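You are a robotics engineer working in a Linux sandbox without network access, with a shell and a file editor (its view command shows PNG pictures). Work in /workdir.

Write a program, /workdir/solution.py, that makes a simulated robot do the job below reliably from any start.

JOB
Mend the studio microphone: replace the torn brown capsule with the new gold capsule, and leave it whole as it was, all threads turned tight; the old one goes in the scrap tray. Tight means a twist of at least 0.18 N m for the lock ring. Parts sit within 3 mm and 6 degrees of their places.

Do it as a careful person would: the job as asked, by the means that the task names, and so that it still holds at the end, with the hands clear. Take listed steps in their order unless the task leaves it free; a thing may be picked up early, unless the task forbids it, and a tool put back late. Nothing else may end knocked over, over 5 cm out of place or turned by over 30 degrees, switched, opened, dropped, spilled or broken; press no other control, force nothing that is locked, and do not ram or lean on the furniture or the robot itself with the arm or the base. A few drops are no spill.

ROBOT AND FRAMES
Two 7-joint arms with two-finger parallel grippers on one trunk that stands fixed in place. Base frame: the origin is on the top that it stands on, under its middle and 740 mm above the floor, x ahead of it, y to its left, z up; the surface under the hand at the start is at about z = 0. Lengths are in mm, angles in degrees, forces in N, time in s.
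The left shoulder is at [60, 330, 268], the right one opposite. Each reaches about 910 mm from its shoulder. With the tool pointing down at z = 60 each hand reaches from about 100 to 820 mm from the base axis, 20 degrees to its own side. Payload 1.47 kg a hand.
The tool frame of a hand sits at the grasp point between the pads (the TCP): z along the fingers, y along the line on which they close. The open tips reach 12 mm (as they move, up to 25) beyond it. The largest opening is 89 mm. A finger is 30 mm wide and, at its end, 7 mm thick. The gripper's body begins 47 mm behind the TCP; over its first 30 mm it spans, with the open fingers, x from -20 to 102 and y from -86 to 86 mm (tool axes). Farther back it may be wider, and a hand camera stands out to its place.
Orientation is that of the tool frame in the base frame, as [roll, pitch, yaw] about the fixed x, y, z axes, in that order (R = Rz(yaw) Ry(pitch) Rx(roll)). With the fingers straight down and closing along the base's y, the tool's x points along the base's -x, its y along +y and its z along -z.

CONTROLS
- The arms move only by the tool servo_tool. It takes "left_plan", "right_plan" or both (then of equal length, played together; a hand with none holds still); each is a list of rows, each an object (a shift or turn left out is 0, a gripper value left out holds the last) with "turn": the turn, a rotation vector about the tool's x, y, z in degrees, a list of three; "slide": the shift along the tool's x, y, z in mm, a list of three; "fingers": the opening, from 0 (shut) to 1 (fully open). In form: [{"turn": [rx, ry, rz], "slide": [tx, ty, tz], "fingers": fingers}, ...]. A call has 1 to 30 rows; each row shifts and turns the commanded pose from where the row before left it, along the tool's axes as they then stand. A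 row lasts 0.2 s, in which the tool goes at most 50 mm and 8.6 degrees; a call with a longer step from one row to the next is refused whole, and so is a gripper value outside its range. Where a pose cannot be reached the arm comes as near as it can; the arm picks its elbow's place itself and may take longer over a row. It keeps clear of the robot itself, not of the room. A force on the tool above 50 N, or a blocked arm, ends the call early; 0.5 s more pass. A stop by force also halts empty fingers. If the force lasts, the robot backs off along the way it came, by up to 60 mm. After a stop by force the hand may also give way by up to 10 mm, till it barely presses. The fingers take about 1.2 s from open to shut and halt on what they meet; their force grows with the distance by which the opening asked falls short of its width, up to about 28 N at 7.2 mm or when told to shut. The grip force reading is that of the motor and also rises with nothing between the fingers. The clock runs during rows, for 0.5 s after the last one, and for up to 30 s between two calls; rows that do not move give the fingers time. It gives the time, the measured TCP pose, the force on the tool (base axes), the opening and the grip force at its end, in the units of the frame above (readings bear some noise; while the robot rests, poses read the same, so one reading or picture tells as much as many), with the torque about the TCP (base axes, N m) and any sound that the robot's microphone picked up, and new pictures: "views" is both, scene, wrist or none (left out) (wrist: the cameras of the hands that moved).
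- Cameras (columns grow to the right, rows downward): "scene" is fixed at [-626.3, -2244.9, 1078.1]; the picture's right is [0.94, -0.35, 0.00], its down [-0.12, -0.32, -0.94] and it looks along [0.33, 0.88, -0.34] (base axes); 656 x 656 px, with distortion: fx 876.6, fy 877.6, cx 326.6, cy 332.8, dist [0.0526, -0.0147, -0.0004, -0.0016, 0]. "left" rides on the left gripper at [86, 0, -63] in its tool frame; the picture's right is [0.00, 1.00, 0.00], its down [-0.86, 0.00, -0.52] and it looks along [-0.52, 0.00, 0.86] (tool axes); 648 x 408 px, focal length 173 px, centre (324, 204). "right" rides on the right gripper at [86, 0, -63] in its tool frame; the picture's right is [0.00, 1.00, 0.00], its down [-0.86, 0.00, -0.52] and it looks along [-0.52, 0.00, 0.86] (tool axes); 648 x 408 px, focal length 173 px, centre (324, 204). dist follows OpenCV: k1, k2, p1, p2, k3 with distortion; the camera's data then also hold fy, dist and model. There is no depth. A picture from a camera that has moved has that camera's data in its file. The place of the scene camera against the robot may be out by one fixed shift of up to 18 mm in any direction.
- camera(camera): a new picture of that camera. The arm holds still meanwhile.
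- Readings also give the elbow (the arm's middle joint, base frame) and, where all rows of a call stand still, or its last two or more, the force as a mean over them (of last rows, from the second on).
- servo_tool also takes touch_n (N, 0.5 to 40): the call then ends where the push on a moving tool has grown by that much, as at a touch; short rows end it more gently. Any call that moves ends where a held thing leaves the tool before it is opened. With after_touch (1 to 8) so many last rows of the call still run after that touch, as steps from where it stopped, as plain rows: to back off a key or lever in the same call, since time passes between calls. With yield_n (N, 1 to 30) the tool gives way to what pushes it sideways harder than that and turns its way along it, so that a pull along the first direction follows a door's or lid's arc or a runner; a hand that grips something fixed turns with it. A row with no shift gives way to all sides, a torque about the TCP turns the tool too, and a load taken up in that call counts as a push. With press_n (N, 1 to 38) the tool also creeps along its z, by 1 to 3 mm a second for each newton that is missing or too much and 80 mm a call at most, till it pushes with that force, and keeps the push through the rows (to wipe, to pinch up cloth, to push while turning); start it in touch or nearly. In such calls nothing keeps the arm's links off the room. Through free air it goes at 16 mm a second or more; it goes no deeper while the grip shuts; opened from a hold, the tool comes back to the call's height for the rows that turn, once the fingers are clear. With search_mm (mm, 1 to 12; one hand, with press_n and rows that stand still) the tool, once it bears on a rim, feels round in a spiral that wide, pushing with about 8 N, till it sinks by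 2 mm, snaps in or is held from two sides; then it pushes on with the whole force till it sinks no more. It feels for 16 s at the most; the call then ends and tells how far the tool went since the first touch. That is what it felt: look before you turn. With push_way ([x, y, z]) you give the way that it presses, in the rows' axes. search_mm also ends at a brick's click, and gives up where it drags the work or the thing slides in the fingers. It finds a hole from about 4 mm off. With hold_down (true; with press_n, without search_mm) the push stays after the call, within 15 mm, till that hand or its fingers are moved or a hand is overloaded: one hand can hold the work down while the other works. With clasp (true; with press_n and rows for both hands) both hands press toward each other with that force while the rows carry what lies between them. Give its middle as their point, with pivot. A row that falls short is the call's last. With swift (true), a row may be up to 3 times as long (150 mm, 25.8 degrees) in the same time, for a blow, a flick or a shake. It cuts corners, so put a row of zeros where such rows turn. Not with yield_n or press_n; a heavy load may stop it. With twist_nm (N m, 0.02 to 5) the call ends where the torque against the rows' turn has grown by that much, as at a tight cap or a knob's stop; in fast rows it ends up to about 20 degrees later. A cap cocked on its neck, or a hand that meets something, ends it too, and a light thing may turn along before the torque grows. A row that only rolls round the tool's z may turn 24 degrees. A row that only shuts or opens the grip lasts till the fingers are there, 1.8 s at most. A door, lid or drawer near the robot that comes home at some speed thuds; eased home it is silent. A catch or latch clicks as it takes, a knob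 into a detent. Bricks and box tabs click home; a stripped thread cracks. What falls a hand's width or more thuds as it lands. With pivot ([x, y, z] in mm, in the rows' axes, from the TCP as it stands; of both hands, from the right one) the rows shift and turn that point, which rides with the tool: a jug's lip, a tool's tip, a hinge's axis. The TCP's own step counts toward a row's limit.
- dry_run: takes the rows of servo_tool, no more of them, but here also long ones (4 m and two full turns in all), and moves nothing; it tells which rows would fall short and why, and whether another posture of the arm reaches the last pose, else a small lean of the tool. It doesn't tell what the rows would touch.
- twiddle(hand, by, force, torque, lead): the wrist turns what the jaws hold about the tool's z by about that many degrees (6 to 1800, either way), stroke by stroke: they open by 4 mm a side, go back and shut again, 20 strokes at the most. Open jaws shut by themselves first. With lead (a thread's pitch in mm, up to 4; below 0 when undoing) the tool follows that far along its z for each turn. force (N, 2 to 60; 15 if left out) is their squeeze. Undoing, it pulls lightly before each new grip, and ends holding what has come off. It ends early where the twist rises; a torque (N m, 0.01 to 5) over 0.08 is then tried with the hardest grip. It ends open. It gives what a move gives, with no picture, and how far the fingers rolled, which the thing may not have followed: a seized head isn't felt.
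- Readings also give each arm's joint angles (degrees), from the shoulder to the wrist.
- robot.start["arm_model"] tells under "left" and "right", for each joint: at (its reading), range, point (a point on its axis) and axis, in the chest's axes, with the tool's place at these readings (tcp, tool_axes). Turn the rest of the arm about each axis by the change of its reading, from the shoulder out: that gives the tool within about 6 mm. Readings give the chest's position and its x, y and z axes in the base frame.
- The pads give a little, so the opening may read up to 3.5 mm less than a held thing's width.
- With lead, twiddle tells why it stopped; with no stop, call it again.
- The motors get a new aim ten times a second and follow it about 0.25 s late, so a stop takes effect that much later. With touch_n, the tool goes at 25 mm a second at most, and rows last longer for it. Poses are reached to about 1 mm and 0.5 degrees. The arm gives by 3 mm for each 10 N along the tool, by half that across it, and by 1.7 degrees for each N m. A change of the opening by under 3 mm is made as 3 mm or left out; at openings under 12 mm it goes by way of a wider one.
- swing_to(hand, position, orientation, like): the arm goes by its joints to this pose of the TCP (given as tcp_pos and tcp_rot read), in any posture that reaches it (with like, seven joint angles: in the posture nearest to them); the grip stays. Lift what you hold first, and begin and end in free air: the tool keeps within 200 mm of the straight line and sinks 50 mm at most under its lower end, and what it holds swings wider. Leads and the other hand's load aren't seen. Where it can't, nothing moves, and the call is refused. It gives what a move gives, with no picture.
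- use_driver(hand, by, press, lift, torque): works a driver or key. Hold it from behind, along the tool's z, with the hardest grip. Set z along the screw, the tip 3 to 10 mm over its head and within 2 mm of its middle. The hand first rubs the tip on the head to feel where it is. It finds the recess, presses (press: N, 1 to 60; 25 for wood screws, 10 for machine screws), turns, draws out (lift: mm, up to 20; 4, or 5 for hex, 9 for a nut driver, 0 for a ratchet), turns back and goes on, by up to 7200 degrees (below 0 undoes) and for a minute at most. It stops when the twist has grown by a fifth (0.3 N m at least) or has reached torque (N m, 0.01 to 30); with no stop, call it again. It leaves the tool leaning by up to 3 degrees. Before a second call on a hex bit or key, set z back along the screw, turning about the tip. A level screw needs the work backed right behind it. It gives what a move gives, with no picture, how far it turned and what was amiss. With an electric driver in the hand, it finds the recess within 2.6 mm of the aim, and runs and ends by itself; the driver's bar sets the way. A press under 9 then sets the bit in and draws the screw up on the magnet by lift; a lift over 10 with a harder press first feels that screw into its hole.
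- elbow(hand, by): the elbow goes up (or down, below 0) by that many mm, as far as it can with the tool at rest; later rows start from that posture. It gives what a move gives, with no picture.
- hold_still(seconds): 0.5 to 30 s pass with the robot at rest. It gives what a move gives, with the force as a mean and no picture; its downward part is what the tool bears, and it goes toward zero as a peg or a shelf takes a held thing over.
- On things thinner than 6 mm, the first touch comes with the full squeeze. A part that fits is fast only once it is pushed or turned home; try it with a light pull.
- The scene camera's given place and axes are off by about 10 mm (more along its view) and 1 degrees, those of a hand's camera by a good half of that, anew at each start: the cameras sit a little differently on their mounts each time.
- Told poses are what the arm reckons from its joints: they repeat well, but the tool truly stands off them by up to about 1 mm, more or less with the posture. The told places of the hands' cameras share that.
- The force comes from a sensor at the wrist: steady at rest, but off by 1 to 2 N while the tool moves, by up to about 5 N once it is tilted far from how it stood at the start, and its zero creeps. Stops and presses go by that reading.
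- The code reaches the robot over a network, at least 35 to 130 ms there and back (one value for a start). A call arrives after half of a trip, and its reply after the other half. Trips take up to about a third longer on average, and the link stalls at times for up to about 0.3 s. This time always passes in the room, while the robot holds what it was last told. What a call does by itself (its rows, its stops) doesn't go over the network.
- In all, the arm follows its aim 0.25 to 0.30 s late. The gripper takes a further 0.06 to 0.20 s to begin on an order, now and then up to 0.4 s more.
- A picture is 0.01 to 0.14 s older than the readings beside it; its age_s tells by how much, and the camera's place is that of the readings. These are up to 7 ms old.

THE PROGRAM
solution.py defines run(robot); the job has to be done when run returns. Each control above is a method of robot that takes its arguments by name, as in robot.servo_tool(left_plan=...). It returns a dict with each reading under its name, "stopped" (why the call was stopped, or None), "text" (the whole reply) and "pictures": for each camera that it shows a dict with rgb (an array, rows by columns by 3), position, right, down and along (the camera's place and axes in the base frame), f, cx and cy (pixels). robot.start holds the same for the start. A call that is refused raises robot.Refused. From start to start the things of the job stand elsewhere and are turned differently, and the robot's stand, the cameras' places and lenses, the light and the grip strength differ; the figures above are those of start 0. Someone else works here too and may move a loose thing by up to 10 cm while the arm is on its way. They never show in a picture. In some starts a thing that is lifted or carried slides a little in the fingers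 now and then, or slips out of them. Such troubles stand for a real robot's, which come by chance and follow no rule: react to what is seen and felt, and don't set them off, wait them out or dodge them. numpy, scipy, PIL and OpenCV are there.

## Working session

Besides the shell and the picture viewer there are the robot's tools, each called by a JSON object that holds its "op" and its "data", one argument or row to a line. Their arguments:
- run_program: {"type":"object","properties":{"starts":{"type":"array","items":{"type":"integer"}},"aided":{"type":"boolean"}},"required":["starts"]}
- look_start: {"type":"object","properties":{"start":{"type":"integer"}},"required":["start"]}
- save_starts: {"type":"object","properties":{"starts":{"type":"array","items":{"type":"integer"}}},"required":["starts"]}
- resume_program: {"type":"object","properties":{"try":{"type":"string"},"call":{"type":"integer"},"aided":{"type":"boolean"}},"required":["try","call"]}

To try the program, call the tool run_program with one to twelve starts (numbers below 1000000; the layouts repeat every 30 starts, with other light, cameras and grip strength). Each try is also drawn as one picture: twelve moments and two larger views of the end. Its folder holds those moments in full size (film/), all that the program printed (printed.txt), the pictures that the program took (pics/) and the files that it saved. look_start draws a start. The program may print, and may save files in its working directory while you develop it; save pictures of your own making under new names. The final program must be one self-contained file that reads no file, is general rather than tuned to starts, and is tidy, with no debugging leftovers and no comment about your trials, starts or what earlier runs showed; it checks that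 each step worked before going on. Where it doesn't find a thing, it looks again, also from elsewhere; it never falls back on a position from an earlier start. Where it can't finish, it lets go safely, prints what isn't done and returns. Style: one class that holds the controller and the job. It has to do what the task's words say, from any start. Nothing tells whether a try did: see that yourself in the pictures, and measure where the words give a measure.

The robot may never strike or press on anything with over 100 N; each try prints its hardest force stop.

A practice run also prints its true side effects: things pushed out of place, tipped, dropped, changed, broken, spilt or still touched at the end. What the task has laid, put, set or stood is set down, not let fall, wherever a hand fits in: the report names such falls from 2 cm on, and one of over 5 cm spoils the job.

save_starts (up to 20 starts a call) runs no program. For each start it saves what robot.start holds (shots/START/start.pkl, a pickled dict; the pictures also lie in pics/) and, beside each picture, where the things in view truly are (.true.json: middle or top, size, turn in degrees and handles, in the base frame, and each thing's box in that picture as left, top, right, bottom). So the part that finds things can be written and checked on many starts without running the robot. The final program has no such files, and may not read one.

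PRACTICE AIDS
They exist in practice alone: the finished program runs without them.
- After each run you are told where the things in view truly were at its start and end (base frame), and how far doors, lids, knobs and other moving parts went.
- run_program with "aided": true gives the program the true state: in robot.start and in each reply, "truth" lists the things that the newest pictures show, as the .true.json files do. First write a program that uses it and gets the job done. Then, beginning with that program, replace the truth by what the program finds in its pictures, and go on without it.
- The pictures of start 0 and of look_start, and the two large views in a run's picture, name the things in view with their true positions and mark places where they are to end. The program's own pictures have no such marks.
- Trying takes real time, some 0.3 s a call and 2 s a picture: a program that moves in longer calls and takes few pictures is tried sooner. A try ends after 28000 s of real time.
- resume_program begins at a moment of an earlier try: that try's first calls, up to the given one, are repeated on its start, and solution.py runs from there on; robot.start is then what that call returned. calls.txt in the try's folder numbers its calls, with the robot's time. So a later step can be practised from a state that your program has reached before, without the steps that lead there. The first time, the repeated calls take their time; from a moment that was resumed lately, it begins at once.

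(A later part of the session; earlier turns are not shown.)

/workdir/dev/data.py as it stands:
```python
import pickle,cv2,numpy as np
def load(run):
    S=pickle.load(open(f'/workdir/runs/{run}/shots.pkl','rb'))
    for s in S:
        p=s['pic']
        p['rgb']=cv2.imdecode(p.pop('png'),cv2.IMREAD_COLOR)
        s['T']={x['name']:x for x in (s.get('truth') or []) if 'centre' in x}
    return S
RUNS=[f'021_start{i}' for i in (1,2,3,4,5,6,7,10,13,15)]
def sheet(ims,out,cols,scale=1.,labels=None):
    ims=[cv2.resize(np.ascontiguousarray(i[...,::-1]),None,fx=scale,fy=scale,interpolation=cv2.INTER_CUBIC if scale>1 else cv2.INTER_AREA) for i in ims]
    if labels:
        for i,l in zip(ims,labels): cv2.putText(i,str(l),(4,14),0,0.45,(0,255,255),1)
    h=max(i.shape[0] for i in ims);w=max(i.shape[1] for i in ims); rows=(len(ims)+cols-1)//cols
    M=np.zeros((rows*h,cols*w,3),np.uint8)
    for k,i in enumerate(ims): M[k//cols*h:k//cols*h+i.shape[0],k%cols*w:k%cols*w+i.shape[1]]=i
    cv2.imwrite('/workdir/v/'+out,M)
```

```bash
cd /workdir; cat src/a_head.py src/b_vision.py
```

```text
"""Replace the capsule of a studio microphone, using the right hand, its camera and its force sensor.

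Lengths are in mm, angles in degrees, forces in N and torques in N m. A pose is
(x, y, z, roll, pitch, yaw) in the base frame. That of a thing belongs to the middle of its
foot, and that of the hand to its TCP, with all angles zero for fingers that point down.
"""
from contextlib import suppress
from types import SimpleNamespace

import cv2
import numpy as np
from scipy.spatial.transform import Rotation


class MicrophoneMender:
    """Takes the microphone apart, swaps its capsule and puts it together again.

    A step that goes wrong raises RuntimeError and is tried again after a fresh look.
    """

    DOWN = np.diag([-1.0, 1.0, -1.0])           # tool axes with the fingers down
    SHOULDER = np.array([60.0, -330.0])
    LEFT_SHOULDER = np.array([60.0, 330.0])
    MAT_Z = 12.0                                # thickness of the board that carries the mat
    MAT_HALF = np.array([136.4, 256.2])
    IN_HOLDER = 10.0                            # height of a capsule's foot in a holder
    PALM = 47.0                                 # from the TCP back to the gripper's body
    TIPS = 25.0                                 # from the TCP to the shut fingertips
    RING = 57.7                                 # diameter of the lock ring
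    PITCH = 2.0                                 # of its thread

    # How the colour changes across an outline, from the thing to what lies around it.
    ANY = np.zeros(3)
    DARKER = np.array([0.58, 0.58, 0.58])
    BLUER = np.array([0.75, 0.0, -0.75])
    REDDER = np.array([-0.7, 0.7, 0.0])

    # Bounds of lightness, warmth and redness (log ratios to the mat's grey) and of texture.
    BLUE = ((-9, -9, -9, 0), (9, -0.25, 9, 9))
    GOLD = ((-9, 0.3, -9, 0), (9, 9, 0.6, 9))
    RED = ((-9, -9, 0.6, 0), (9, 9, 9, 9))
    BLACK = ((-9, -0.4, -0.4, 0), (-0.3, 0.5, 0.4, 9))
    MESH = ((-0.9, -0.1, -0.2, 0.006), (9, 0.4, 0.25, 9))

    SEEN = 0.45                                 # least match for a thing to count as seen
    TIGHT = 0.27                                # twist for the lock ring, with a margin
    TRIES = 6
    MAX_CALLS = 2000

    def __init__(self, robot):
        self.robot = robot
        self.state = robot.start
        self.calls = 0
        self.aim = self.measured()
        self.zero = np.zeros(6)
        self.held = None                        # the part in the jaws
        self.slid = 0.0                         # how far it has slid down in them
        self.lost = None                        # a part that has got away
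        self.heard = ''
        self.undone = 0.0                       # how much of the lock ring's thread is undone
        self.unlocked = False                   # whether it is off its thread

        picture = robot.start['pictures']['right']
        tool = self.rotation(self.aim) @ self.DOWN
        self.mount = (picture['position'] - self.aim[:3]) @ tool
        self.lens = tool.T @ np.column_stack([picture[axis] for axis in ('right', 'down', 'along')])
        self.camera = np.zeros(6)               # calibrated error of that mount
        self.describe_things()

    # ---------------------------------------------------------------- what the things look like

    def describe_things(self):
        """Give each thing its convex solids, of which later ones hide earlier ones.

        A part also has the height of its foot on the microphone (seat), the height of the TCP
        over that foot (grip), and the opening to approach it, to hold it and to expect then.
        """
        lathe, box = self.lathe, self.box

        def thing(name, tint, *solids, keyed=False, **more):
            points = np.vstack([points for points, _ in solids])
            return SimpleNamespace(
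                name=name, tint=tint, solids=solids, keyed=keyed, pose=None, mounted=False,
                radius=np.hypot(*points[:, :2].T).max(), height=points[:, 2].max(), **more)

        def disc(radius, front, back):
            return lathe((radius, front), (radius, back))[:, [2, 0, 1]] + [0, 0, 29.4]

        def capsule(name, tint, face):
            return thing(name, tint, (box(1.5, 3.7, 0.8, 9), self.ANY),
                         (box(2.9, 6.75, 9.2, 17), self.ANY), (disc(13.85, -3.8, 3.8), self.ANY),
                         (disc(10.9, -4.3, -4.3), face),
                         keyed=True, seat=147, grip=35, open=48, close=0, width=27.6)

        self.mat = thing('mat', None, (box(*self.MAT_HALF, 0, 0), self.BLUER))
        self.mic = thing('microphone', self.BLACK, (lathe((59.3, 0), (59.3, 11.1)), self.DARKER),
                         (lathe((12, 11), (26, 45), (26, 140), (10, 156)), None))
        tray = np.vstack([box(36.5, 46.9, 0, 0), box(42.4, 43.9, 22, 22), box(36.4, 49.9, 22, 22)])
        self.tray = thing('scrap tray', self.RED, (tray, self.REDDER), keyed=True)
        holder = (np.vstack([box(14, 14.5, 0, 7.4), lathe((9, 19))]), self.DARKER)
        self.holder = thing(
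            'gold capsule in its holder', None, holder, (box(2.9, 6.75, 19, 27), None),
            (disc(13.85, -3.8, 3.8) + [0, 0, self.IN_HOLDER], self.ANY), keyed=True)
        self.spare = thing('empty holder', self.BLACK, holder, keyed=True)
        self.foam = thing(                      # held lightly, or it clamps the basket inside it
            'windscreen', self.BLUE,
            (lathe((28.9, 0), (28.9, 52), (27.6, 62), (25.7, 66), (17, 70), (5, 73)), self.ANY),
            seat=150, grip=30, open=78, close=56.3, width=57)
        self.basket = thing(                    # the loose lock ring rides on its flange
            'head basket', self.MESH, (lathe((self.RING / 2, 0), (self.RING / 2, 15.8)), self.DARKER),
            (lathe((20.8, 16), (20.8, 63.8), (19.9, 66)), self.ANY),
            seat=140, grip=46, open=66, close=0, width=41.6)
        self.screen = thing(
            'inner screen', self.GOLD, (lathe((18.2, 0), (18.2, 55)), self.ANY),
            seat=140, grip=31, open=57, close=0, width=36.8)
        self.old = capsule('torn capsule', None, None)
        self.new = capsule('gold capsule', None, -self.BLUER)
        self.shell = [self.foam, self.basket, self.screen]
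        self.parts = [*self.shell, self.old, self.new]
        self.things = [self.mic, self.tray, self.holder, self.spare, *self.parts]

    # ---------------------------------------------------------------- geometry

    @staticmethod
    def lathe(*profile):
        """Points of a round solid, from its (radius, height) pairs."""
        angle = np.linspace(0, 2 * np.pi, 64, endpoint=False)
        return np.vstack([np.c_[r * np.cos(angle), r * np.sin(angle), np.full(64, z)]
                          for r, z in profile])

    @staticmethod
    def box(half_x, half_y, bottom, top):
        return np.array([[x, y, z] for x in (-half_x, half_x) for y in (-half_y, half_y)
                         for z in (bottom, top)], float)

    @staticmethod
    def grid(half_x, half_y, step):
        """Level offsets that cover a rectangle."""
        x, y = np.mgrid[-half_x:half_x + 0.01:step, -half_y:half_y + 0.01:step]
        return np.c_[x.ravel(), y.ravel(), np.zeros(x.size)]

    @staticmethod
    def at(xy, z, yaw=0.0, pitch=0.0):
        return np.array([xy[0], xy[1], z, 0.0, pitch, yaw])

    @staticmethod
    def rotation(pose):
        return Rotation.from_euler('xyz', pose[3:], degrees=True).as_matrix()

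    @staticmethod
    def pose_of(position, rotation):
        return np.r_[position, Rotation.from_matrix(rotation).as_euler('xyz', degrees=True)]

    def placed(self, points, pose):
        return points @ self.rotation(pose).T + pose[:3]

    def middle(self, thing, pose):
        return self.placed(np.array([0, 0, thing.height / 2]), pose)

    # ---------------------------------------------------------------- vision

    def look(self):
        """Take a picture with the right hand's camera."""
        picture = self.robot.camera(camera='right')['pictures']['right']
        rgb = picture['rgb'].astype(np.float32)
        view = SimpleNamespace(
            rgb=rgb, log=np.log(cv2.GaussianBlur(rgb, (0, 0), 0.8) + 12), hand=self.measured(),
            opening=self.state['right_gripper_width'], f=picture['f'],
            centre=np.array([picture['cx'], picture['cy']]), tint=None)
        if self.mat.pose is not None:
            spots = self.project(view, self.placed(self.grid(*self.MAT_HALF - 8, 6), self.mat.pose))
            spots = spots[self.uncovered(self.cover(view, self.mat, self.mat.pose), spots)]
            if len(spots):
                mix = np.array([[1 / 3, 1, 1], [1 / 3, 0, -1], [1 / 3, -1, 0]], np.float32)
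                tint = (view.log - np.median(self.sample(view.log, spots), axis=0)) @ mix
                grain = np.abs(tint[..., 0] - cv2.GaussianBlur(tint[..., 0], (0, 0), 2))
                view.tint = np.dstack([tint, cv2.medianBlur(grain, 5)])
        return view

    def camera_pose(self, view, error):
        tool = self.rotation(view.hand) @ self.DOWN
        return view.hand[:3] + tool @ (self.mount + error[:3]), tool @ self.lens @ self.rotation(error)

    def project(self, view, points, error=None):
        position, axes = self.camera_pose(view, self.camera if error is None else error)
        local = (points - position) @ axes
        return view.centre + view.f * local[..., :2] / np.maximum(local[..., 2:], 10)

    @staticmethod
    def sample(image, pixels):
        flat = pixels.reshape(-1, pixels.shape[-2], 2).astype(np.float32)
        values = cv2.remap(image, flat, None, cv2.INTER_LINEAR, borderMode=cv2.BORDER_REPLICATE)
        return values.reshape(*pixels.shape[:-1], -1)

    @staticmethod
    def paint(mask, pixels):
        """Mark the convex hull of these pixels, a little grown."""
        hull = cv2.convexHull(np.clip(pixels, -4000, 4000).round().astype(np.int32))
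        cv2.fillConvexPoly(mask, hull, 1)
        cv2.polylines(mask, [hull], True, 1, 4)

    @staticmethod
    def uncovered(mask, pixels):
        column, row = np.moveaxis(pixels.round().astype(int), -1, 0)
        return mask[row.clip(0, mask.shape[0] - 1), column.clip(0, mask.shape[1] - 1)] == 0

    def cover(self, view, thing, pose):
        """Mask of the picture's border, the hand and whatever stands in front of this thing."""
        mask = np.ones(view.rgb.shape[:2], np.uint8)
        if thing is self.held:
            foot = self.project(view, view.hand[:3] - [0, 0, thing.grip - 8])
            mask[5:int(foot[1]) if thing is self.foam else None] = 0
            return mask
        mask[5:int(0.8 * len(mask)), 5:-5] = 0
        for side in (-1, 1):
            tip = self.box(16, 6.5, -25, 20) + [0, side * (view.opening / 2 + 6.5), 0]
            link = self.box(18, 24, 12, 50) + [-2, side * (view.opening / 2 + 26), 0]
            for solid in (tip, link):
                self.paint(mask, self.project(view, self.placed(solid, view.hand)))
        eye = self.camera_pose(view, self.camera)[0]
        depth = np.inf if thing is self.mat else np.linalg.norm(self.middle(thing, pose) - eye)
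        for other in self.things:
            if other is self.held:
                solids = [self.placed(points - [0, 0, other.grip], view.hand)
                          for points, _ in other.solids]
            elif other is thing or other.pose is None:
                continue
            elif np.linalg.norm(self.middle(other, other.pose) - eye) < depth:
                solids = [self.placed(points, other.pose) for points, _ in other.solids]
            else:
                continue
            for solid in solids:
                self.paint(mask, self.project(view, solid))
        return mask

    def outline(self, view, thing, pose, gap):
        """Points on a thing's outline, gap pixels apart, with outward normals and contrasts."""
        own = np.zeros(view.rgb.shape[:2], np.uint8)
        pieces = []
        for points, contrast in reversed(thing.solids):
            pixels = self.project(view, self.placed(points, pose))
            if contrast is not None:
                start = cv2.convexHull(pixels.astype(np.float32), returnPoints=False).ravel()
                end = np.roll(start, -1)
                side = pixels[end] - pixels[start]
                length = np.linalg.norm(side, axis=1) + 1e-9
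                run = np.r_[0, np.cumsum(length)]
                along = np.linspace(0, run[-1], int(np.clip(run[-1] / gap, 24, 1200 / gap)), False)
                k = np.searchsorted(run, along, 'right') - 1
                share = ((along - run[k]) / length[k])[:, None]
                edge = points[start[k]] * (1 - share) + points[end[k]] * share
                normal = side[k, ::-1] * [1, -1] / length[k, None]
                clear = self.uncovered(own, self.project(view, self.placed(edge, pose)))
                pieces.append(np.c_[edge, normal, np.tile(contrast, (len(k), 1))][clear])
            self.paint(own, pixels)
        return np.split(np.vstack(pieces), [3, 5], axis=1)

    @staticmethod
    def strength(change, contrast):
        """How strong a change of colour is, counting only the way that the contrast allows."""
        return np.where(contrast.any(-1), (change * contrast).sum(-1).clip(0),
                        np.linalg.norm(change, axis=-1))

    def match(self, view, thing, pose, offsets=np.zeros((1, 3)), slack=2.0):
        """How well the picture shows the thing at each offset from this pose, from 0 to 1."""
        points, normal, contrast = self.outline(view, thing, pose, 3 * slack)
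        pixels = self.project(view, self.placed(points, pose) + offsets[:, None])
        visible = self.uncovered(self.cover(view, thing, pose), pixels)
        across, along = slack * normal, slack * normal[:, ::-1] * [1, -1]
        outside, inside, ahead, behind = (self.sample(view.log, pixels + step)
                                          for step in (across, -across, along, -along))
        edge = self.strength(outside - inside, contrast) - np.linalg.norm(ahead - behind, axis=-1)
        needed = 12 if thing is self.held else 0.6 * len(points)
        weight = visible / np.maximum(visible.sum(1, keepdims=True), needed)
        score = (np.tanh(edge.clip(0) / 0.15) * weight).sum(1)
        if thing.tint and view.tint is not None and thing is not self.held:
            middle = pixels.mean(1, keepdims=True)
            tints = np.array([self.sample(view.tint, middle + share * (pixels - middle))
                              for share in (0.5, 0.8)])
            fitting = ((tints > thing.tint[0]) & (tints < thing.tint[1])).all(-1).mean(0)
            score *= ((fitting * weight).sum(1) / 0.5).clip(0, 1)
        return score

    def search(self, view, thing, poses, offsets, slack=2.0):
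        """The best match among these poses, each shifted by all offsets."""
        best = (0.0, poses[0])
        for pose in poses:
            scores = self.match(view, thing, pose, offsets, slack)
            if scores.max() > best[0]:
                best = (scores.max(), pose + np.r_[offsets[scores.argmax()], 0, 0, 0])
        return best[1]

    def edges(self, view, thing, pose, reach):
        """Pair outline points with the picture's edges that lie within reach pixels of them."""
        points, normal, contrast = self.outline(view, thing, pose, 2)
        pixels = self.project(view, self.placed(points, pose))
        steps = np.arange(-reach - 1, reach + 1.01, 0.5)
        line = pixels + steps[:, None, None] * normal
        profile = np.mean([self.sample(view.rgb, line + k * normal[:, ::-1] * [1, -1])
                           for k in (-1, 0, 1)], axis=0)
        slope, steps = self.strength(profile[2:] - profile[:-2], contrast), steps[1:-1]
        peak = 1 + (slope * np.exp(-0.5 * (steps[:, None] / reach) ** 2))[1:-1].argmax(0)
        before, top, after = (slope[peak + k, np.arange(len(peak))] for k in (-1, 0, 1))
        shift = (before - after) / np.minimum(before - 2 * top + after, -1e-6)
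        found = pixels + normal * (steps[peak] + 0.25 * shift.clip(-1, 1))[:, None]
        good = top >= np.maximum(np.maximum(before, after), 3)
        good &= self.uncovered(self.cover(view, thing, pose), pixels)
        return points[good], found[good], normal[good]

    def fit(self, views, thing, pose, spread, reaches=(4, 2, 2)):
        """Fit a thing's pose to edges; spread says how uncertain each of its figures is.

        With six more entries in spread, the camera's mount is calibrated along with it.
        """
        prior = np.r_[pose, self.camera]
        free = np.flatnonzero(spread)
        stiffness = np.asarray(spread, float)[free] ** -2
        guess = prior.copy()

        def misses(pairs, values):
            return np.concatenate([
                ((self.project(view, self.placed(points, values[:6]), values[6:]) - found)
                 * normal).sum(1) for view, (points, found, normal) in zip(views, pairs)])

        for reach in reaches:
            pairs = [self.edges(view, thing, guess[:6], reach) for view in views]
            noise = max(0.3, reach / 6)
            for width in (2, 1, 1, 1):
                miss = misses(pairs, guess)
                slopes = np.array([(misses(pairs, guess + 0.05 * unit) - miss) / 0.05
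                                   for unit in np.eye(12)[free]])
                weighted = slopes / (1 + (miss / (noise * width)) ** 2) / (2 * noise) ** 2
                guess[free] -= np.linalg.solve(weighted @ slopes.T + np.diag(stiffness),
                                               weighted @ miss + stiffness * (guess - prior)[free])
            self.camera = guess[6:].copy()
        return guess[:6]

    def spot(self, view, thing, near=None):
        """Where a thing stands, near a given pose or anywhere on the mat; None if it isn't seen."""
        if near is None:
            cells = self.placed(self.grid(*self.MAT_HALF - 10, 30), self.mat.pose)
            yaws = self.mat.pose[5] + np.array([0, 45, -45, 90] if thing.keyed else [0])
            poses = [self.at(cell, self.MAT_Z, yaw) for cell in cells
                     if self.room(cell, thing) > -25 for yaw in yaws]
        else:
            poses = [near]
        pose = self.search(view, thing, poses, self.grid(15, 15, 3))
        pose = self.fit([view], thing, pose, [4, 4, 0, 0, 0, thing.keyed * 5])
        pose[5] = (pose[5] + 90) % 180 - 90
        seen = self.match(view, thing, pose)[0] > self.SEEN and self.room(pose, thing) > -20
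        return pose if seen else None

    def height_error(self, view, part, pose, lowest, highest):
        """By how much a part stands higher than this pose, and how well it matches there."""
        rises = np.arange(lowest, highest + 0.1, 1.0)
        scores = self.match(view, part, pose, np.outer(rises, [0, 0, 1]))
        guess = pose + [0, 0, rises[(scores - 0.003 * np.abs(rises)).argmax()], 0, 0, 0]
        found = self.fit([view], part, guess, [0.3, 0.3, 3, 0, 0, 0], (2, 2))
        return found[2] - pose[2], self.match(view, part, found)[0]
```

```bash
cd /workdir; cat src/c_motion.py
```

```text
    # ---------------------------------------------------------------- readings and moves

    def measured(self):
        """The hand's pose as read, with the yaw counted as far as the wrist is wound."""
        tool = Rotation.from_euler('xyz', self.state['right_tcp_rot'], degrees=True).as_matrix()
        pose = self.pose_of(self.state['right_tcp_pos'], tool @ self.DOWN)
        wound = self.neutral_yaw(pose) - self.state['right_joint angles'][6]
        pose[5] += 360 * round((wound - pose[5]) / 360)
        return pose

    def neutral_yaw(self, xy):
        """The yaw of the hand at this place with the wrist in the middle of its range."""
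        dx, dy = xy[:2] - self.SHOULDER
        return np.degrees(np.arctan2(dy, dx)) - 180

    def wrench(self):
        return np.r_[self.state['right_ft_force'], self.state['right_moment']] - self.zero

    def tare(self):
        self.send([{}] * 3, self.aim)
        self.zero = self.zero + self.wrench()

    def send(self, rows, end, **options):
        """Play rows that lead to the pose end; return why they stopped early, if they did."""
        self.calls += 1
        if self.calls > self.MAX_CALLS:
            raise TimeoutError('the job takes too many moves')
        self.state = self.robot.servo_tool(right_plan=rows, **options)
        stop, text = self.state['stopped'] or '', self.state['text']
        self.heard += ''.join(line for line in text.splitlines() if line.startswith('heard'))
        if "row's line" in stop:
            self.aim = np.r_[end[:2], self.measured()[2], end[3:]]
        elif stop or 'out of reach' in text:
            self.aim = self.measured()
            if 'torque' not in stop and 'left the tool' not in stop:
                raise RuntimeError(stop or 'a pose is out of reach')
        else:
            self.aim = end
        return stop

    def play(self, path, **options):
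        """Send the hand through a list of poses."""
        rows = []
        for last, pose in zip([self.aim, *path], path):
            tool = self.rotation(last) @ self.DOWN
            turn = Rotation.from_matrix(tool.T @ self.rotation(pose) @ self.DOWN)
            rows.append({'turn': turn.as_rotvec(degrees=True).round(5).tolist(),
                         'slide': ((pose[:3] - last[:3]) @ tool).round(5).tolist()})
        for first in range(0, len(rows), 30):
            stop = self.send(rows[first:first + 30], path[:first + 30][-1], **options)
            if stop:
                return stop
        return ''

    def move(self, target, step=45, turn=8, rest=0, **options):
        """Go straight to a pose, by step mm and turn degrees a row; True if a guard stopped it."""
        for _ in range(8):
            start = self.aim.copy()
            path = []
            if turn > 8:                        # fast rows may only roll round the tool's z
                start[3:5] = target[3:5]
                path.append(start)
            way = target - start
            count = np.ceil(max(np.linalg.norm(way[:3]) / step, np.linalg.norm(way[3:]) / turn))
            path += list(np.linspace(start, target, max(int(count), 1) + 1)[1:]) + [target] * rest
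            stop = self.play(path, **options)
            if 'left the tool' not in stop:
                return bool(stop)
            self.check_hold()
        raise RuntimeError('the part keeps shifting in the jaws')

    def shift(self, dz, **options):
        return self.move(self.aim + [0, 0, dz, 0, 0, 0], **options)

    def spin(self, yaw):
        if abs(yaw - self.aim[5]) > 0.1:
            self.move(self.at(self.aim, self.aim[2], yaw), turn=23)

    def grip(self, opening):
        self.send([{'fingers': min(opening / 89, 1.0)}], self.aim)

    def settle(self, target, **options):
        """Go to a pose and take out what the arm misses it by."""
        self.move(target, **options)
        for _ in range(3):
            miss = target[:2] - self.measured()[:2]
            if np.abs(miss).max() < 0.45:
                break
            self.move(self.aim + np.r_[0.8 * miss, 0, 0, 0, 0])

    def lower(self, z, step, touch):
        """Go down to this height or until the hand bears on something; True if it does."""
        self.tare()
        bottom = self.aim + [0, 0, z - self.measured()[2], 0, 0, 0]
        for _ in range(8):
            if self.aim[2] <= bottom[2] or not self.move(bottom, step=step, touch_n=touch):
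                break
            self.shift(-2, rest=2)
            if self.wrench()[2] > 1.8:
                self.shift(self.measured()[2] - self.aim[2])
                return True
        return False

    def feed(self, dz, count, done):
        """Go on by dz at a time, yielding sideways, until done(force); True if it came to that."""
        self.tare()
        aside = np.zeros(2)
        for _ in range(count):
            force = self.wrench()[:3]
            aside = 0.7 * aside + 0.25 * force[:2] if abs(force[2]) > 1.5 else np.zeros(2)
            self.move(self.aim + np.r_[aside, dz, 0, 0, 0], rest=2)
            if done(abs(self.wrench()[2])):
                return True
        return False

    def ceiling(self, xy):
        """How high the arm can hold the fingers down over this place."""
        return 130 + (705 - np.linalg.norm(xy[:2] - self.SHOULDER)) / 0.32

    def within_reach(self, xy, z):
        """The nearest place to xy over which the arm reaches this height."""
        way = xy[:2] - self.SHOULDER
        return self.SHOULDER + way * min(1, (705 - 0.32 * (z - 130)) / np.linalg.norm(way))

    def top(self):
        """The height of the microphone with what is on it."""
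        return self.MAT_Z + max([self.mic.height] + [part.seat + part.height
                                                     for part in self.parts if part.mounted])

    def safe_height(self):
        """The TCP height that takes the hand, and the part in it, over everything."""
        below = self.TIPS if self.held is None else self.held.grip + self.slid + 9
        return self.top() + below + 15

    def rise(self, **options):
        """Go straight up toward the safe height; True if a guard stopped the hand."""
        dz = min(self.safe_height(), self.ceiling(self.aim)) - self.aim[2]
        return dz > 1 and self.shift(dz, **options)

    def travel(self, target):
        """Go to a pose by way of the safe height."""
        high = max(self.safe_height(), target[2])
        if np.linalg.norm((target - self.aim)[[0, 1, 5]]) > 6:
            self.rise()
            if self.aim[2] < high - 1:
                self.move(self.at(self.within_reach(self.aim, high), high, self.aim[5]))
            if abs(target[5] - self.aim[5]) > 60:
                self.spin(np.clip(target[5], *self.neutral_yaw(self.aim) + [-165, 165]))
            self.move(self.at(self.within_reach(target, high), high, target[5]))
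            if np.abs(self.measured() - self.aim).max() > 1.5:
                self.aim = self.measured()
            if target[2] < self.ceiling(target) < high:
                self.move(self.at(target, self.ceiling(target), target[5]))
        if np.linalg.norm(target - self.aim) > 0.5:
            self.move(target)

    def stow_left_hand(self):
        """Swing the left hand round its shoulder, out of the right one's way."""
        tool = Rotation.from_euler('xyz', self.state['left_tcp_rot'], degrees=True).as_matrix()
        arm = np.r_[self.state['left_tcp_pos'][:2] - self.LEFT_SHOULDER, 0]
        swing = 65 - np.degrees(np.arctan2(arm[1], arm[0]))
        count = int(abs(swing) / 5) + 1
        turn = np.array([0, 0, swing / count])
        slide = Rotation.from_rotvec(turn, degrees=True).apply(arm) - arm
        row = {'turn': (turn @ tool).tolist(), 'slide': (slide @ tool).tolist()}
        self.state = self.robot.servo_tool(left_plan=[row] * count)

    # ---------------------------------------------------------------- room for parts and hand

    def obstacles(self, besides):
        """Upright cylinders (x, y, radius, top) round the other things."""
        return np.array([[*thing.pose[:2], np.hypot(*points[:, :2].T).max(),
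                          thing.pose[2] + points[:, 2].max()]
                         for thing in self.things if thing.pose is not None and thing is not besides
                         and not (thing.mounted and besides is self.mic)
                         for points, _ in thing.solids]).reshape(-1, 4)

    def room(self, xy, thing):
        """The gap to the other things that a thing would have at this place."""
        others = self.obstacles(thing)
        gaps = np.linalg.norm(others[:, :2] - xy[:2], axis=1) - others[:, 2] - thing.radius
        return gaps.min(initial=np.inf)

    def underside(self, pose, opening):
        """Points on the underside of the hand and its camera at this pose."""
        faces = [(0, 16, opening / 2 + 13, -23), (0, 16, opening / 2 + 48, 18),
                 (-5, 32, 57, 47), (-75, 38, 20, 56), (44, 18, 22, 78), (0, 50, 55, 110)]
        return self.placed(np.vstack([self.grid(half_x, half_y, 8) + [x, 0, z]
                                      for x, half_x, half_y, z in faces]), pose)

    @staticmethod
    def gap(points, obstacles):
        aside = np.linalg.norm(points[:, None, :2] - obstacles[:, :2], axis=-1) - obstacles[:, 2]
        return np.maximum(aside, points[:, 2:] - obstacles[:, 3]).min()

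    def clearance(self, pose, opening, obstacles):
        """The room round the hand at this pose; something may lean just behind the mat."""
        points = self.underside(pose, opening)
        ahead, _, up = ((points - self.mat.pose[:3]) @ self.rotation(self.mat.pose)).T
        return min(self.gap(points, obstacles), (self.MAT_HALF[0] + 25 + up / 3 - ahead).min())

    def best_yaw(self, thing, z, opening, pitch=0.0):
        """The yaw nearest to zero at which the hand gets at a thing with room to spare."""
        yaws = [yaw for yaw in range(-300, 61, 15) if abs(yaw - self.neutral_yaw(thing.pose)) < 168]
        obstacles = self.obstacles(thing)
        return max(yaws, key=lambda yaw: min(
            self.clearance(self.at(thing.pose, z, yaw, pitch), opening, obstacles), 14) - abs(yaw) / 90)

    def parking_place(self, part):
        """A free place on the mat that leaves the hand its way to the new capsule and the tray."""
        obstacles = self.obstacles(part)
        errands = [self.at(self.tray.pose, self.MAT_Z + 35, pitch=30)]
        if not self.new.mounted:
            errands.append(self.holder.pose + [0, 0, self.IN_HOLDER + self.new.grip, 0, 0, 0])
        hands = np.vstack([self.underside(pose, self.new.open) for pose in errands])

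        def merit(xy):
            itself = np.array([[*xy[:2], part.radius, self.MAT_Z + part.height]])
            gap = min(self.room(xy, part), self.gap(hands, itself),
                      self.clearance(self.at(xy, self.MAT_Z + part.grip), part.open, obstacles))
            return min(gap, 26) - 0.02 * np.linalg.norm(xy[:2] - self.mic.pose[:2])

        places = [xy for xy in self.placed(self.grid(*self.MAT_HALF - 36, 20), self.mat.pose)
                  if 240 < np.linalg.norm(xy[:2] - self.SHOULDER) < 660
                  and np.linalg.norm(xy[:2] - self.LEFT_SHOULDER) > 215 and self.neutral_yaw(xy) > -168]
        return self.at(max(places, key=merit), self.MAT_Z)
```

```bash
cd /workdir; cat src/d_job.py src/z_dev.py
```

```text
    # ---------------------------------------------------------------- finding things

    def seat(self, part):
        """The pose of a part on the microphone."""
        return self.at(self.mic.pose, self.MAT_Z + part.seat, self.mic.pose[5] * part.keyed)

    def update_mounted(self):
        for part in self.parts:
            if part.mounted:
                part.pose = self.seat(part)

    def find_work(self):
        """Roughly find the mat and the microphone on it, from here or from elsewhere."""
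        for lookout in (None, (330, -100), (330, 120), (300, -280)):
            if lookout:
                self.move(self.at(lookout, 400))
            view = self.look()
            mats = [self.at((340, 60), self.MAT_Z, yaw) for yaw in range(-90, 90, 4)]
            mat = self.search(view, self.mat, mats, self.grid(160, 300, 10), 5)
            mat = self.fit([view], self.mat, mat, [20, 20, 0, 0, 0, 4], (10, 5))
            if self.match(view, self.mat, mat, slack=5)[0] > self.SEEN:
                self.mat.pose = mat
                self.mic.pose = self.spot(self.look(), self.mic)
                if self.mic.pose is not None:
                    return
        raise RuntimeError('the microphone is not to be seen')

    def survey(self):
        """Calibrate the camera on the edges of the mat, and find everything on it."""
        for thing in self.things:
            thing.pose, thing.mounted = None, thing in self.shell or thing is self.old
        self.find_work()
        self.update_mounted()
        views = [self.look()]
        self.move(self.at(self.within_reach(self.mic.pose, 340), 340))
        for yaw in (0, -90, -180, -270):
            self.spin(yaw)
            views.append(self.look())
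        self.spin(0)
        for side in (-100, 100):
            self.move(self.at(self.within_reach(self.mic.pose[:2] + [40, side], 290), 290))
            views.append(self.look())
        self.mat.pose = self.fit(views, self.mat, self.mat.pose,
                                 [10, 10, 0, 0, 0, 3, 8, 8, 8, 1, 1, 1], (10, 5, 3, 2))
        if np.median([self.match(view, self.mat, self.mat.pose)[0] for view in views]) < self.SEEN:
            raise RuntimeError('the camera could not be calibrated')
        self.mic.pose = self.fit(views, self.mic, self.mic.pose, [10, 10, 0, 0, 0, 0], (8, 4, 2, 2))
        self.update_mounted()

        for thing in (self.tray, self.holder, self.spare):
            sightings = [self.spot(view, thing) for view in views[1::2] + views[-1:]]
            poses = [self.fit(views, thing, pose, [4, 4, 0, 0, 0, 15])
                     for pose in sightings if pose is not None]
            if poses:                           # some views are blocked, so the best three decide
                thing.pose = max(poses, key=lambda pose: sum(sorted(
                    self.match(view, thing, pose)[0] for view in views)[-3:]))
            elif thing is not self.spare:
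                thing.pose = self.find(thing)

    def find(self, thing):
        """See where a thing stands: where it was, elsewhere in view, or from other places."""
        for lookout in (None, (70, 0), (40, -150), (40, 150), (-60, 0), (140, -80), (140, 80)):
            if lookout:
                self.travel(self.at(self.within_reach(self.mic.pose[:2] + lookout, 300), 300))
            view = self.look()
            pose = None if thing.pose is None else self.spot(view, thing, thing.pose)
            if pose is None:
                pose = self.spot(view, thing)
            if pose is not None:
                return pose
        raise RuntimeError(f'the {thing.name} is not to be seen')

    def hover(self, thing, z, yaw=lambda: 0.0):
        """Bring the hand over a thing, following it if somebody has moved it."""
        for _ in range(6):
            self.travel(self.at(thing.pose, z, yaw()))
            pose = self.find(thing)
            if thing is not self.mic or np.linalg.norm(pose[:2] - thing.pose[:2]) > 1.5:
                thing.pose = pose
                self.update_mounted()
            if np.linalg.norm(pose[:2] - self.aim[:2]) < 2.5:
                return
        raise RuntimeError(f'the {thing.name} keeps moving')

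    def hover_mic(self, yaw=0.0):
        self.hover(self.mic, self.safe_height(), lambda: yaw)

    def check_hold(self):
        """Make sure that the part is still in the jaws, and see how far it has slid down."""
        part = self.held
        if part is None:
            return
        there = part is self.foam or abs(self.state['right_gripper_width'] - part.width) < 3
        if there and part in (self.foam, self.new):
            view = self.look()
            view.hand = np.zeros(6)
            error, match = self.height_error(view, part, self.at((0, 0), -part.grip), -28, 8)
            self.slid, there = -error, match > self.SEEN
        if not there:
            raise RuntimeError(f'the {part.name} has slipped out')

    # ---------------------------------------------------------------- handling parts

    def grasp(self, part, yaw=0.0):
        """Go down round a part from above it and close the jaws."""
        self.settle(self.at(part.pose, self.aim[2], yaw))
        if self.lower(part.pose[2] + part.grip, 5, 5):
            raise RuntimeError(f'the hand met something on its way to the {part.name}')
        self.settle(self.at(part.pose, self.aim[2], yaw))
        self.grip(part.close)
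        self.tare()
        if abs(self.state['right_gripper_width'] - part.width) > 3:
            self.lost = part if part in self.shell else None
            raise RuntimeError(f'the jaws missed the {part.name}')

    def take_hold(self, part):
        self.held, self.slid = part, 0.0
        part.mounted, part.pose = False, None

    def release(self, opening):
        part, self.held = self.held, None
        self.grip(opening)
        return part

    def fetch(self, part):
        """Pick a part up from the mat."""
        z = part.pose[2] + part.grip
        self.rise()
        self.grip(part.open)
        self.hover(part, z + 80, lambda: self.best_yaw(part, z, part.open))
        self.grasp(part, self.aim[5])
        self.take_hold(part)
        self.shift(12, step=3)
        self.check_hold()

    def park(self):
        """Stand the held part on a free place of the mat."""
        self.check_hold()
        place = self.parking_place(self.held)
        z = self.MAT_Z + self.held.grip
        self.travel(self.at(place, z + self.slid + 25))
        self.lower(z - 2, 2, 3)
        part = self.release(self.held.open)
        part.pose = place
        self.shift(80)
        part.pose = self.find(part)

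    def take_off(self, part):
        """Lift a part of the shell off the microphone and park it."""
        if not part.mounted:
            return
        if part is self.basket and not self.unlocked:
            self.unscrew()
        self.rise()
        self.grip(part.open)
        self.hover_mic()
        self.grasp(part)
        seated = self.aim.copy()
        self.take_hold(part)
        if part is self.basket:                 # the loose ring clings to its thread at first
            self.unlocked = not self.feed(2, 8, lambda force: force > 12)
            free = self.unlocked and not self.rise(step=5, touch_n=9) and not self.screen_caught()
        else:
            free = not self.rise(step=5, touch_n=9)
        if not free:
            self.move(seated, step=2.5, touch_n=12)
            self.put_back()
            raise RuntimeError(f'the {part.name} does not come off by itself')
        self.park()

    def screen_caught(self):
        """Whether the inner screen has been drawn up from its seat."""
        error, match = self.height_error(self.look(), self.screen, self.screen.pose, -3, 45)
        return error > 6 and match > self.SEEN

    def put_back(self):
        """Let go of the held part on the microphone."""
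        self.release(self.held.open).mounted = True
        self.update_mounted()

    def put_on(self, part):
        """Bring a part of the shell back and let it down onto its seat."""
        if not part.mounted:
            self.fetch(part)
            self.hover_mic()
            self.check_hold()
            rim = self.top() + part.grip + self.slid
            for dx in (0, 2, -2):
                self.settle(self.at(self.mic.pose[:2] + [dx, 0], self.aim[2]))
                self.lower(self.seat(part)[2] + part.grip - 1.5, 2.5, 3.5)
                if self.measured()[2] < rim - 15:
                    break
                self.move(self.at(self.aim, rim + 20), step=5)
            else:
                raise RuntimeError(f'the {part.name} does not go on')
            self.put_back()
        if part is self.basket:
            self.tighten()
        else:
            self.check_seat(part)

    def check_seat(self, part):
        """See that a part is down on its seat, and nudge it there if it is not."""
        self.hover_mic()
        error, match = self.height_error(self.look(), part, part.pose, -3, 45)
        if match < self.SEEN:
            self.lost = part
            raise RuntimeError(f'the {part.name} is not on the microphone')
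        if error > 2:
            touch = self.top() + self.TIPS
            self.move(self.at(part.pose, touch + error + 10))
            self.grip(0)
            self.lower(touch - 4, 2, 4)
            high = self.measured()[2] - touch
            self.shift(15)
            if high > 2.5:
                raise RuntimeError(f'the {part.name} stands {high:.0f} mm too high')

    # ---------------------------------------------------------------- the lock ring

    def reach_ring(self):
        """Bring the open jaws round the lock ring, by a touch of the palm on the head basket."""
        touch = self.MAT_Z + self.basket.seat + self.basket.height - self.PALM
        self.rise()
        self.grip(self.RING + 14)
        self.hover_mic()
        self.settle(self.at(self.mic.pose, touch + 10), step=20)
        if not self.lower(touch - 5, 1, 2.5) or abs(self.measured()[2] - touch) > 3:
            raise RuntimeError('the head basket is not at its height')
        return self.aim[:3] + [0, 0, 1.5]

    def on_ring(self, centre, yaw):
        """The hand's pose on the ring at some yaw of a stroke, following the thread."""
        return self.at(centre, centre[2] + self.PITCH * (yaw + 270) / 360, yaw)

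    def grip_ring(self, centre, yaw):
        self.move(self.on_ring(centre, yaw), turn=23)
        self.tare()
        self.grip(0)
        if abs(self.state['right_gripper_width'] - self.RING) > 3:
            raise RuntimeError('the jaws missed the lock ring')

    def unscrew(self):
        """Turn the ring stroke by stroke, until it follows a light pull."""
        centre = self.reach_ring()
        for stroke in range(10):
            self.grip_ring(centre, -270)
            if stroke == 0:
                self.move(self.on_ring(centre, -260), turn=1)
            self.move(self.on_ring(centre, 0), turn=15, twist_nm=0.15)
            self.shift(3.5, rest=2)
            self.unlocked = self.wrench()[2] > -2
            self.shift(-3.5)
            self.grip(self.RING + 10)
            if self.unlocked:
                return
            self.undone += self.aim[5] + 270
        raise RuntimeError('the lock ring does not come off')

    def tighten(self):
        """Run the ring down, slowly near the end of its thread, and turn it tight."""
        centre = self.reach_ring()
        self.unlocked = False
        for stroke in range(12):
            self.grip_ring(centre, 0)
            quick = np.clip(self.undone - 130, 0, 270)
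            press = [0, 0, -1 if stroke == 0 else 0, 0, 0, 0]
            met = quick > 0 and self.move(self.on_ring(centre, -quick) + press, turn=14, twist_nm=0.15)
            if not met and quick < 270:
                met = self.move(self.on_ring(centre, -270), turn=1.6, twist_nm=0.09)
            for _ in range(30 if met else 0):
                self.move(self.aim - [0, 0, 0, 0, 0, 0.4], rest=2)
                if self.wrench()[5] > self.TIGHT:
                    break
            tight = met and self.wrench()[5] > self.TIGHT
            self.undone += self.aim[5]
            self.grip(self.RING + 10)
            if tight:
                break
        else:
            raise RuntimeError('the lock ring does not get tight')
        if self.undone > 360:
            self.take_off(self.basket)
            raise RuntimeError('the lock ring jammed on its thread')
        self.rise()
        self.spin(0)

    # ---------------------------------------------------------------- the capsules

    def gauge_slot(self):
        """Find how the capsule, and so its slot, is turned, by its faces as seen from right above."""
        self.move(self.at(self.within_reach(self.mic.pose[:2] + [86, 0], self.aim[2]), self.aim[2]))
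        view = self.look()
        patch = np.moveaxis(np.mgrid[-7:7.1:0.25, -14:14.1:0.5, :1], 0, -1)[:, :, 0]

        def sharpness(yaw):
            points = self.placed(patch, self.at(self.mic.pose, self.top() - 6, yaw))
            profile = self.sample(view.log, self.project(view, points)).mean(axis=1)
            return (np.diff(profile, axis=0) ** 2).sum()

        self.mic.pose[5] = max(np.arange(-90, 90, 0.25), key=sharpness)
        self.update_mounted()

    def pull_old(self):
        self.rise()
        self.grip(self.old.open)
        self.hover_mic()
        self.gauge_slot()
        self.hover_mic(self.mic.pose[5])
        self.grasp(self.old, self.mic.pose[5])
        start, self.heard = self.aim.copy(), ''
        z = self.measured()[2]
        self.feed(1.2, 24, lambda force: 'pop' in self.heard or self.measured()[2] > z + 3)
        if abs(self.wrench()[2]) > 6:
            self.move(start, step=1)
            raise RuntimeError('the torn capsule does not come out')
        self.take_hold(self.old)
        self.shift(12, step=3)
        self.check_hold()

    def tray_litter(self):
        """The share of the tray's floor that something covers."""
        view = self.look()
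        floor = self.project(view, self.placed(self.grid(32, 40, 2) + [0, 0, 8], self.tray.pose))
        floor = floor[self.uncovered(self.cover(view, self.tray, self.tray.pose), floor)]
        return np.mean(self.sample(view.tint, floor)[:, 2] < self.RED[0][2]) if len(floor) else 0

    def scrap_old(self):
        """Pull the torn capsule and lay it in the tray, leaning so that it settles on its face."""
        if self.old.mounted:
            self.pull_old()
        if self.held is self.old:
            low = self.MAT_Z + 35
            self.hover(self.tray, 140, lambda: self.best_yaw(self.tray, low, self.old.open, 30))
            self.check_hold()
            above = self.aim.copy()
            place = self.placed(np.array([8, 0, 0]), self.at(self.tray.pose, 0, above[5]))
            self.move(self.at(place, 110, above[5], 30))
            self.move(self.at(place, low + 25, above[5], 30))
            self.lower(low - 15, 1.5, 2.5)
            self.release(self.old.width + 10)
            self.shift(60)
            self.move(above)
        self.hover(self.tray, 140, lambda: self.aim[5])
        if self.tray_litter() < 0.04:
            raise RuntimeError('the torn capsule is not in the tray')

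    def enter_slot(self):
        """Feel the held capsule's blade into its slot."""
        yaw = self.mic.pose[5]
        self.hover_mic(yaw)
        self.check_hold()
        rim = self.top() + self.new.grip + self.slid
        for offset in sorted(self.grid(2.4, 3.6, 1.2)[:, :2], key=np.linalg.norm):
            self.settle(self.at(self.mic.pose[:2] + offset, rim + 4, yaw))
            self.feed(-1.5, 11, lambda force: force > 2)
            if self.measured()[2] < rim - 3.5:
                return
            self.move(self.at(self.aim, rim + 4, yaw))
        raise RuntimeError('the gold capsule does not find its slot')

    def fit_new(self):
        """Put the gold capsule into its slot and press it home with the fingertips."""
        if self.held is None and not self.new.mounted:
            self.rise()
            self.grip(self.new.open)
            self.hover(self.holder, self.MAT_Z + 125, lambda: self.holder.pose[5])
            self.new.pose = self.holder.pose + [0, 0, self.IN_HOLDER, 0, 0, 0]
            self.grasp(self.new, self.new.pose[5])
            self.take_hold(self.new)
            self.shift(20, step=3)
        self.heard = ''
        if self.held is self.new:
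            self.enter_slot()
            self.put_back()
        above = self.at(self.mic.pose, self.top() + self.TIPS + 7, self.mic.pose[5])
        self.travel(above)
        self.grip(0)
        self.feed(-2, 22, lambda force: 'snap' in self.heard or force > 42)
        self.move(above, step=5)
        if 'snap' not in self.heard:
            raise RuntimeError('the gold capsule does not snap home')

    # ---------------------------------------------------------------- the job

    def recover(self):
        """Get the hand clear after trouble: park what it holds, and look for what it has lost."""
        self.send([{}] * 5, self.aim)
        try:
            self.check_hold()
        except RuntimeError:
            self.lost, self.held = self.held, None
        if self.held is None:
            self.grip(self.state['right_gripper_width'] + 14)
        if self.mic.pose is None:
            return
        self.rise(step=8)
        if self.held in self.shell:
            self.park()
        if self.lost is not None:
            part = self.lost
            part.mounted, part.pose = False, None
            self.hover_mic()
            part.mounted = self.height_error(self.look(), part, self.seat(part), -3, 8)[1] > 0.6
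            self.update_mounted()
            if not part.mounted and part in self.shell:
                part.pose = self.find(part)
            self.lost = None

    def let_go(self):
        """Set down what is held and lift the hand clear, as far as that can be done."""
        self.calls, self.lost = 0, None
        with suppress(RuntimeError, TimeoutError, self.robot.Refused):
            self.recover()
            if self.held is not None:
                self.park()

    def attempt(self, step, *arguments):
        for tried in range(self.TRIES):
            try:
                if tried:
                    self.recover()
                return step(*arguments)
            except (RuntimeError, self.robot.Refused) as trouble:
                if tried == self.TRIES - 1:
                    raise
                print(f'Trying again: {trouble}')

    def run(self):
        steps = [('find the microphone', self.survey)]
        steps += [(f'take off the {part.name}', self.take_off, part) for part in self.shell]
        steps += [('scrap the torn capsule', self.scrap_old), ('fit the gold one', self.fit_new)]
        steps += [(f'put the {part.name} back', self.put_on, part) for part in self.shell[::-1]]
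        self.stow_left_hand()
        try:
            while steps:
                self.attempt(*steps[0][1:])
                steps.pop(0)
            self.shift(40)
            print('The microphone is mended.')
        except (RuntimeError, TimeoutError, self.robot.Refused) as trouble:
            self.let_go()
            print(f'Stopped: {trouble}. Not done: {"; ".join(step[0] for step in steps)}.')


def run(robot):
    MicrophoneMender(robot).run()


import contextlib, pickle, traceback, sys
np.set_printoptions(precision=1, suppress=True, linewidth=200)
TN = {'gold capsule in its holder': 'new gold capsule', 'microphone': 'studio microphone', 'gold capsule': 'new gold capsule', 'torn capsule': 'torn brown capsule'}
class Tap:
    def __init__(s, r): s.r = r; s.start = r.start; s.Refused = r.Refused; s.shots = []; s.T = {}; s.st = r.start; s.n = 0; s.fresh = {}
    def servo_tool(s, **k):
        s.n += 1; s.st = s.r.servo_tool(**k); stop = s.st['stopped']
        h = [l for l in s.st['text'].splitlines() if l.startswith('heard')]
        if h or (stop and "row's line" not in stop and 'torque' not in stop): print('   !', s.n, s.st['clock'], h, (stop or '')[:90], s.st['right_tcp_pos'], s.st['right_gripper_width'])
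        return s.st
    def camera(s, camera):
        s.n += 1; r = s.r.camera(camera=camera); pic = dict(r['pictures'][camera]); pic['png'] = cv2.imencode('.png', pic.pop('rgb'))[1]
        f = sys._getframe(2); tag = []
        while f and len(tag) < 3:
            if f.f_code.co_name not in ('look', 'wrapped', 'attempt', 'run', '<genexpr>'): tag.append(f.f_code.co_name)
            f = f.f_back
        s.shots.append({'tag': '/'.join(tag[::-1]), 'cam': camera, 'pic': pic, 'n': s.n, 'st': {k: v for k, v in s.st.items() if k not in ('pictures', 'truth', 'arm_model')}, 'truth': r.get('truth')})
        s.fresh = {x['name']: x for x in r.get('truth', []) if 'centre' in x}; s.T.update(s.fresh)
        return r
class Dev(MicrophoneMender):
    def tr(s, thing):
        t = s.robot.fresh.get(TN.get(thing.name, thing.name))
        return '' if not t else f"T{np.array(t['centre'][:2]).astype(int)} z{t['foot_top_z'][0]:.0f} y{t['yaw'] + 90:.0f} t{t['tilt']}"
    def say(s, *a): print(f"{s.state['clock']:.0f} c{s.robot.n} s{len(s.robot.shots) - 1}", *a)
    def attempt(s, step, *a):
        s.say('STEP', step.__name__, a[0].name if a else ''); return super().attempt(step, *a)
    def survey(s):
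        super().survey(); s.say('cam', s.camera, 'mat', s.mat.pose, *[f'{t.name} {t.pose}' for t in (s.mic, s.tray, s.holder, s.spare)])
    def spot(s, view, thing, near=None):
        p = super().spot(view, thing, near)
        s.say('spot', thing.name, 'wide' if near is None else 'near', None if p is None else f'{p[[0, 1, 5]]} q{s.match(view, thing, p)[0]:.2f}', s.tr(thing)); return p
    def height_error(s, view, part, pose, a, b):
        r = super().height_error(view, part, pose, a, b); s.say('height', part.name, 'err %.1f q%.2f' % r, s.tr(part), 'tcp', s.measured()[:3]); return r
    def lower(s, z, step, touch):
        r = super().lower(z, step, touch); s.say('lower', round(z, 1), r, s.measured()[:3]); return r
    def feed(s, dz, count, done):
        L = []
        def d(f): L.append(f'{s.measured()[2]:.1f}:{f:.1f}'); return done(f)
        r = super().feed(dz, count, d); s.say('feed', dz, r, *L[-7:]); return r
    def grip(s, w):
        m = s.wrench()[5]; super().grip(w)
        if w < 57 or abs(m) > .1: s.say('grip', w, s.state['right_gripper_width'], 'Mz %.2f' % m, 'undone %.0f' % s.undone, s.measured()[[0, 1, 2, 5]])
    def gauge_slot(s):
        super().gauge_slot(); s.say('slot yaw %.1f' % s.mic.pose[5], s.tr(s.old))
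    def tray_litter(s):
        r = super().tray_litter(); s.say('litter %.2f' % r); return r
    def parking_place(s, part):
        p = super().parking_place(part); s.say('place', p[:2] - s.mic.pose[:2]); return p
def run(robot):
    tap = Tap(robot)
    with open('log.txt', 'w') as f, contextlib.redirect_stdout(f):
        try: m = Dev(tap); m.run(); m.say('END')
        except Exception: print('CRASH', traceback.format_exc()[-900:])
        finally: pickle.dump(tap.shots, open('shots.pkl', 'wb'))
    print(*[l[:200] for l in open('log.txt') if l.startswith(('Trying', 'Stopped', 'The mic', 'CRASH'))], end='')
```

```bash
cd /workdir; cat dev/show.py; python3 dev/show.py 034_start19044 "[19,29,30,32]" 2 1.3; sed -n 318,335p runs/034_start19044/calls.txt | cut -c1-260
```

```text
import sys; sys.path.insert(0,'/workdir/dev')
from data import *
S=load(sys.argv[1]); idx=eval(sys.argv[2]); 
sheet([S[i]['pic']['rgb'] for i in idx],'s.png',int(sys.argv[3]),float(sys.argv[4]),[f"{i} {S[i]['tag']}" for i in idx])
print([(i,s['tag']) for i,s in enumerate(S)])
[(0, 'survey/survey/find_work'), (1, 'survey/survey/find_work'), (2, '<module>/survey/survey'), (3, '<module>/survey/survey'), (4, '<module>/survey/survey'), (5, '<module>/survey/survey'), (6, '<module>/survey/survey'), (7, '<module>/survey/survey'), (8, '<module>/survey/survey'), (9, 'hover_mic/hover/find'), (10, 'take_off/park/check_hold'), (11, 'take_off/park/find'), (12, 'hover_mic/hover/find'), (13, 'hover_mic/hover/find'), (14, '<module>/take_off/screen_caught'), (15, 'hover_mic/hover/find'), (16, '_run_code/<module>/recover'), (17, '<module>/recover/find'), (18, 'hover_mic/hover/find'), (19, 'take_off/park/find'), (20, 'hover_mic/hover/find'), (21, 'pull_old/gauge_slot/gauge_slot'), (22, 'hover_mic/hover/find'), (23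, 'scrap_old/hover/find'), (24, 'scrap_old/hover/find'), (25, 'scrap_old/tray_litter/tray_litter'), (26, 'fit_new/hover/find'), (27, 'hover_mic/hover/find'), (28, 'fit_new/enter_slot/check_hold'), (29, 'fetch/hover/find'), (30, 'hover_mic/hover/find'), (31, '_run_code/<module>/recover'), (32, '<module>/recover/find'), (33, 'fetch/hover/find'), (34, 'fetch/hover/find'), (35, 'fetch/hover/find'), (36, 'fetch/hover/find'), (37, 'fetch/hover/find'), (38, 'fetch/hover/find'), (39, 'fetch/hover/find'), (40, 'fetch/hover/find'), (41, 'fetch/hover/find'), (42, 'fetch/hover/find'), (43, 'fetch/hover/find'), (44, 'fetch/hover/find'), (45, 'fetch/hover/find'), (46, 'fetch/hover/find'), (47, 'fetch/hover/find'), (48, 'fetch/hover/find'), (49, 'fetch/hover/find'), (50, 'fetch/hover/find'), (51, 'fetch/hover/find'), (52, 'fetch/hover/find'), (53, 'fetch/hover/find'), (54, 'fetch/hover/find'), (55, 'fetch/hover/find'), (56, 'fetch/hover/find'), (57, 'fetch/hover/find'), (58, 'fetch/hover/find'), (59, 'fetch/hover/find'), (60, 'fetch/hover/find'), (61, 'fetch/hover/find'), (62, 'fetch/hover/find'), (63, 'fetch/hover/find'), (64, 'fetch/hover/find'), (65, 'fetch/hover/find'), (66, 'fetch/hover/find'), (67, 'fetch/hover/find'), (68, 'fetch/hover/find'), (69, 'fetch/hover/find'), (70, 'fetch/hover/find'), (71, 'fetch/hover/find'), (72, 'fetch/hover/find'), (73, 'fetch/hover/find'), (74, 'fetch/hover/find'), (75, 'fetch/hover/find'), (76, 'fetch/hover/find'), (77, 'fetch/hover/find'), (78, 'fetch/hover/find'), (79, 'fetch/hover/find'), (80, 'fetch/hover/find'), (81, 'fetch/hover/find'), (82, 'fetch/hover/find'), (83, 'fetch/hover/find'), (84, 'fetch/hover/find')]
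318 449.0 s servo_tool
319 450.3 s servo_tool
320 450.4 s camera
321 451.4 s servo_tool
322 452.6 s servo_tool
323 456.5 s servo_tool
324 457.4 s servo_tool
325 458.3 s servo_tool
326 460.0 s servo_tool
327 461.2 s servo_tool
328 462.9 s servo_tool
329 464.2 s servo_tool
330 469.9 s servo_tool
331 472.4 s servo_tool
332 472.5 s camera
333 472.6 s camera
334 472.8 s camera
335 474.6 s servo_tool
```

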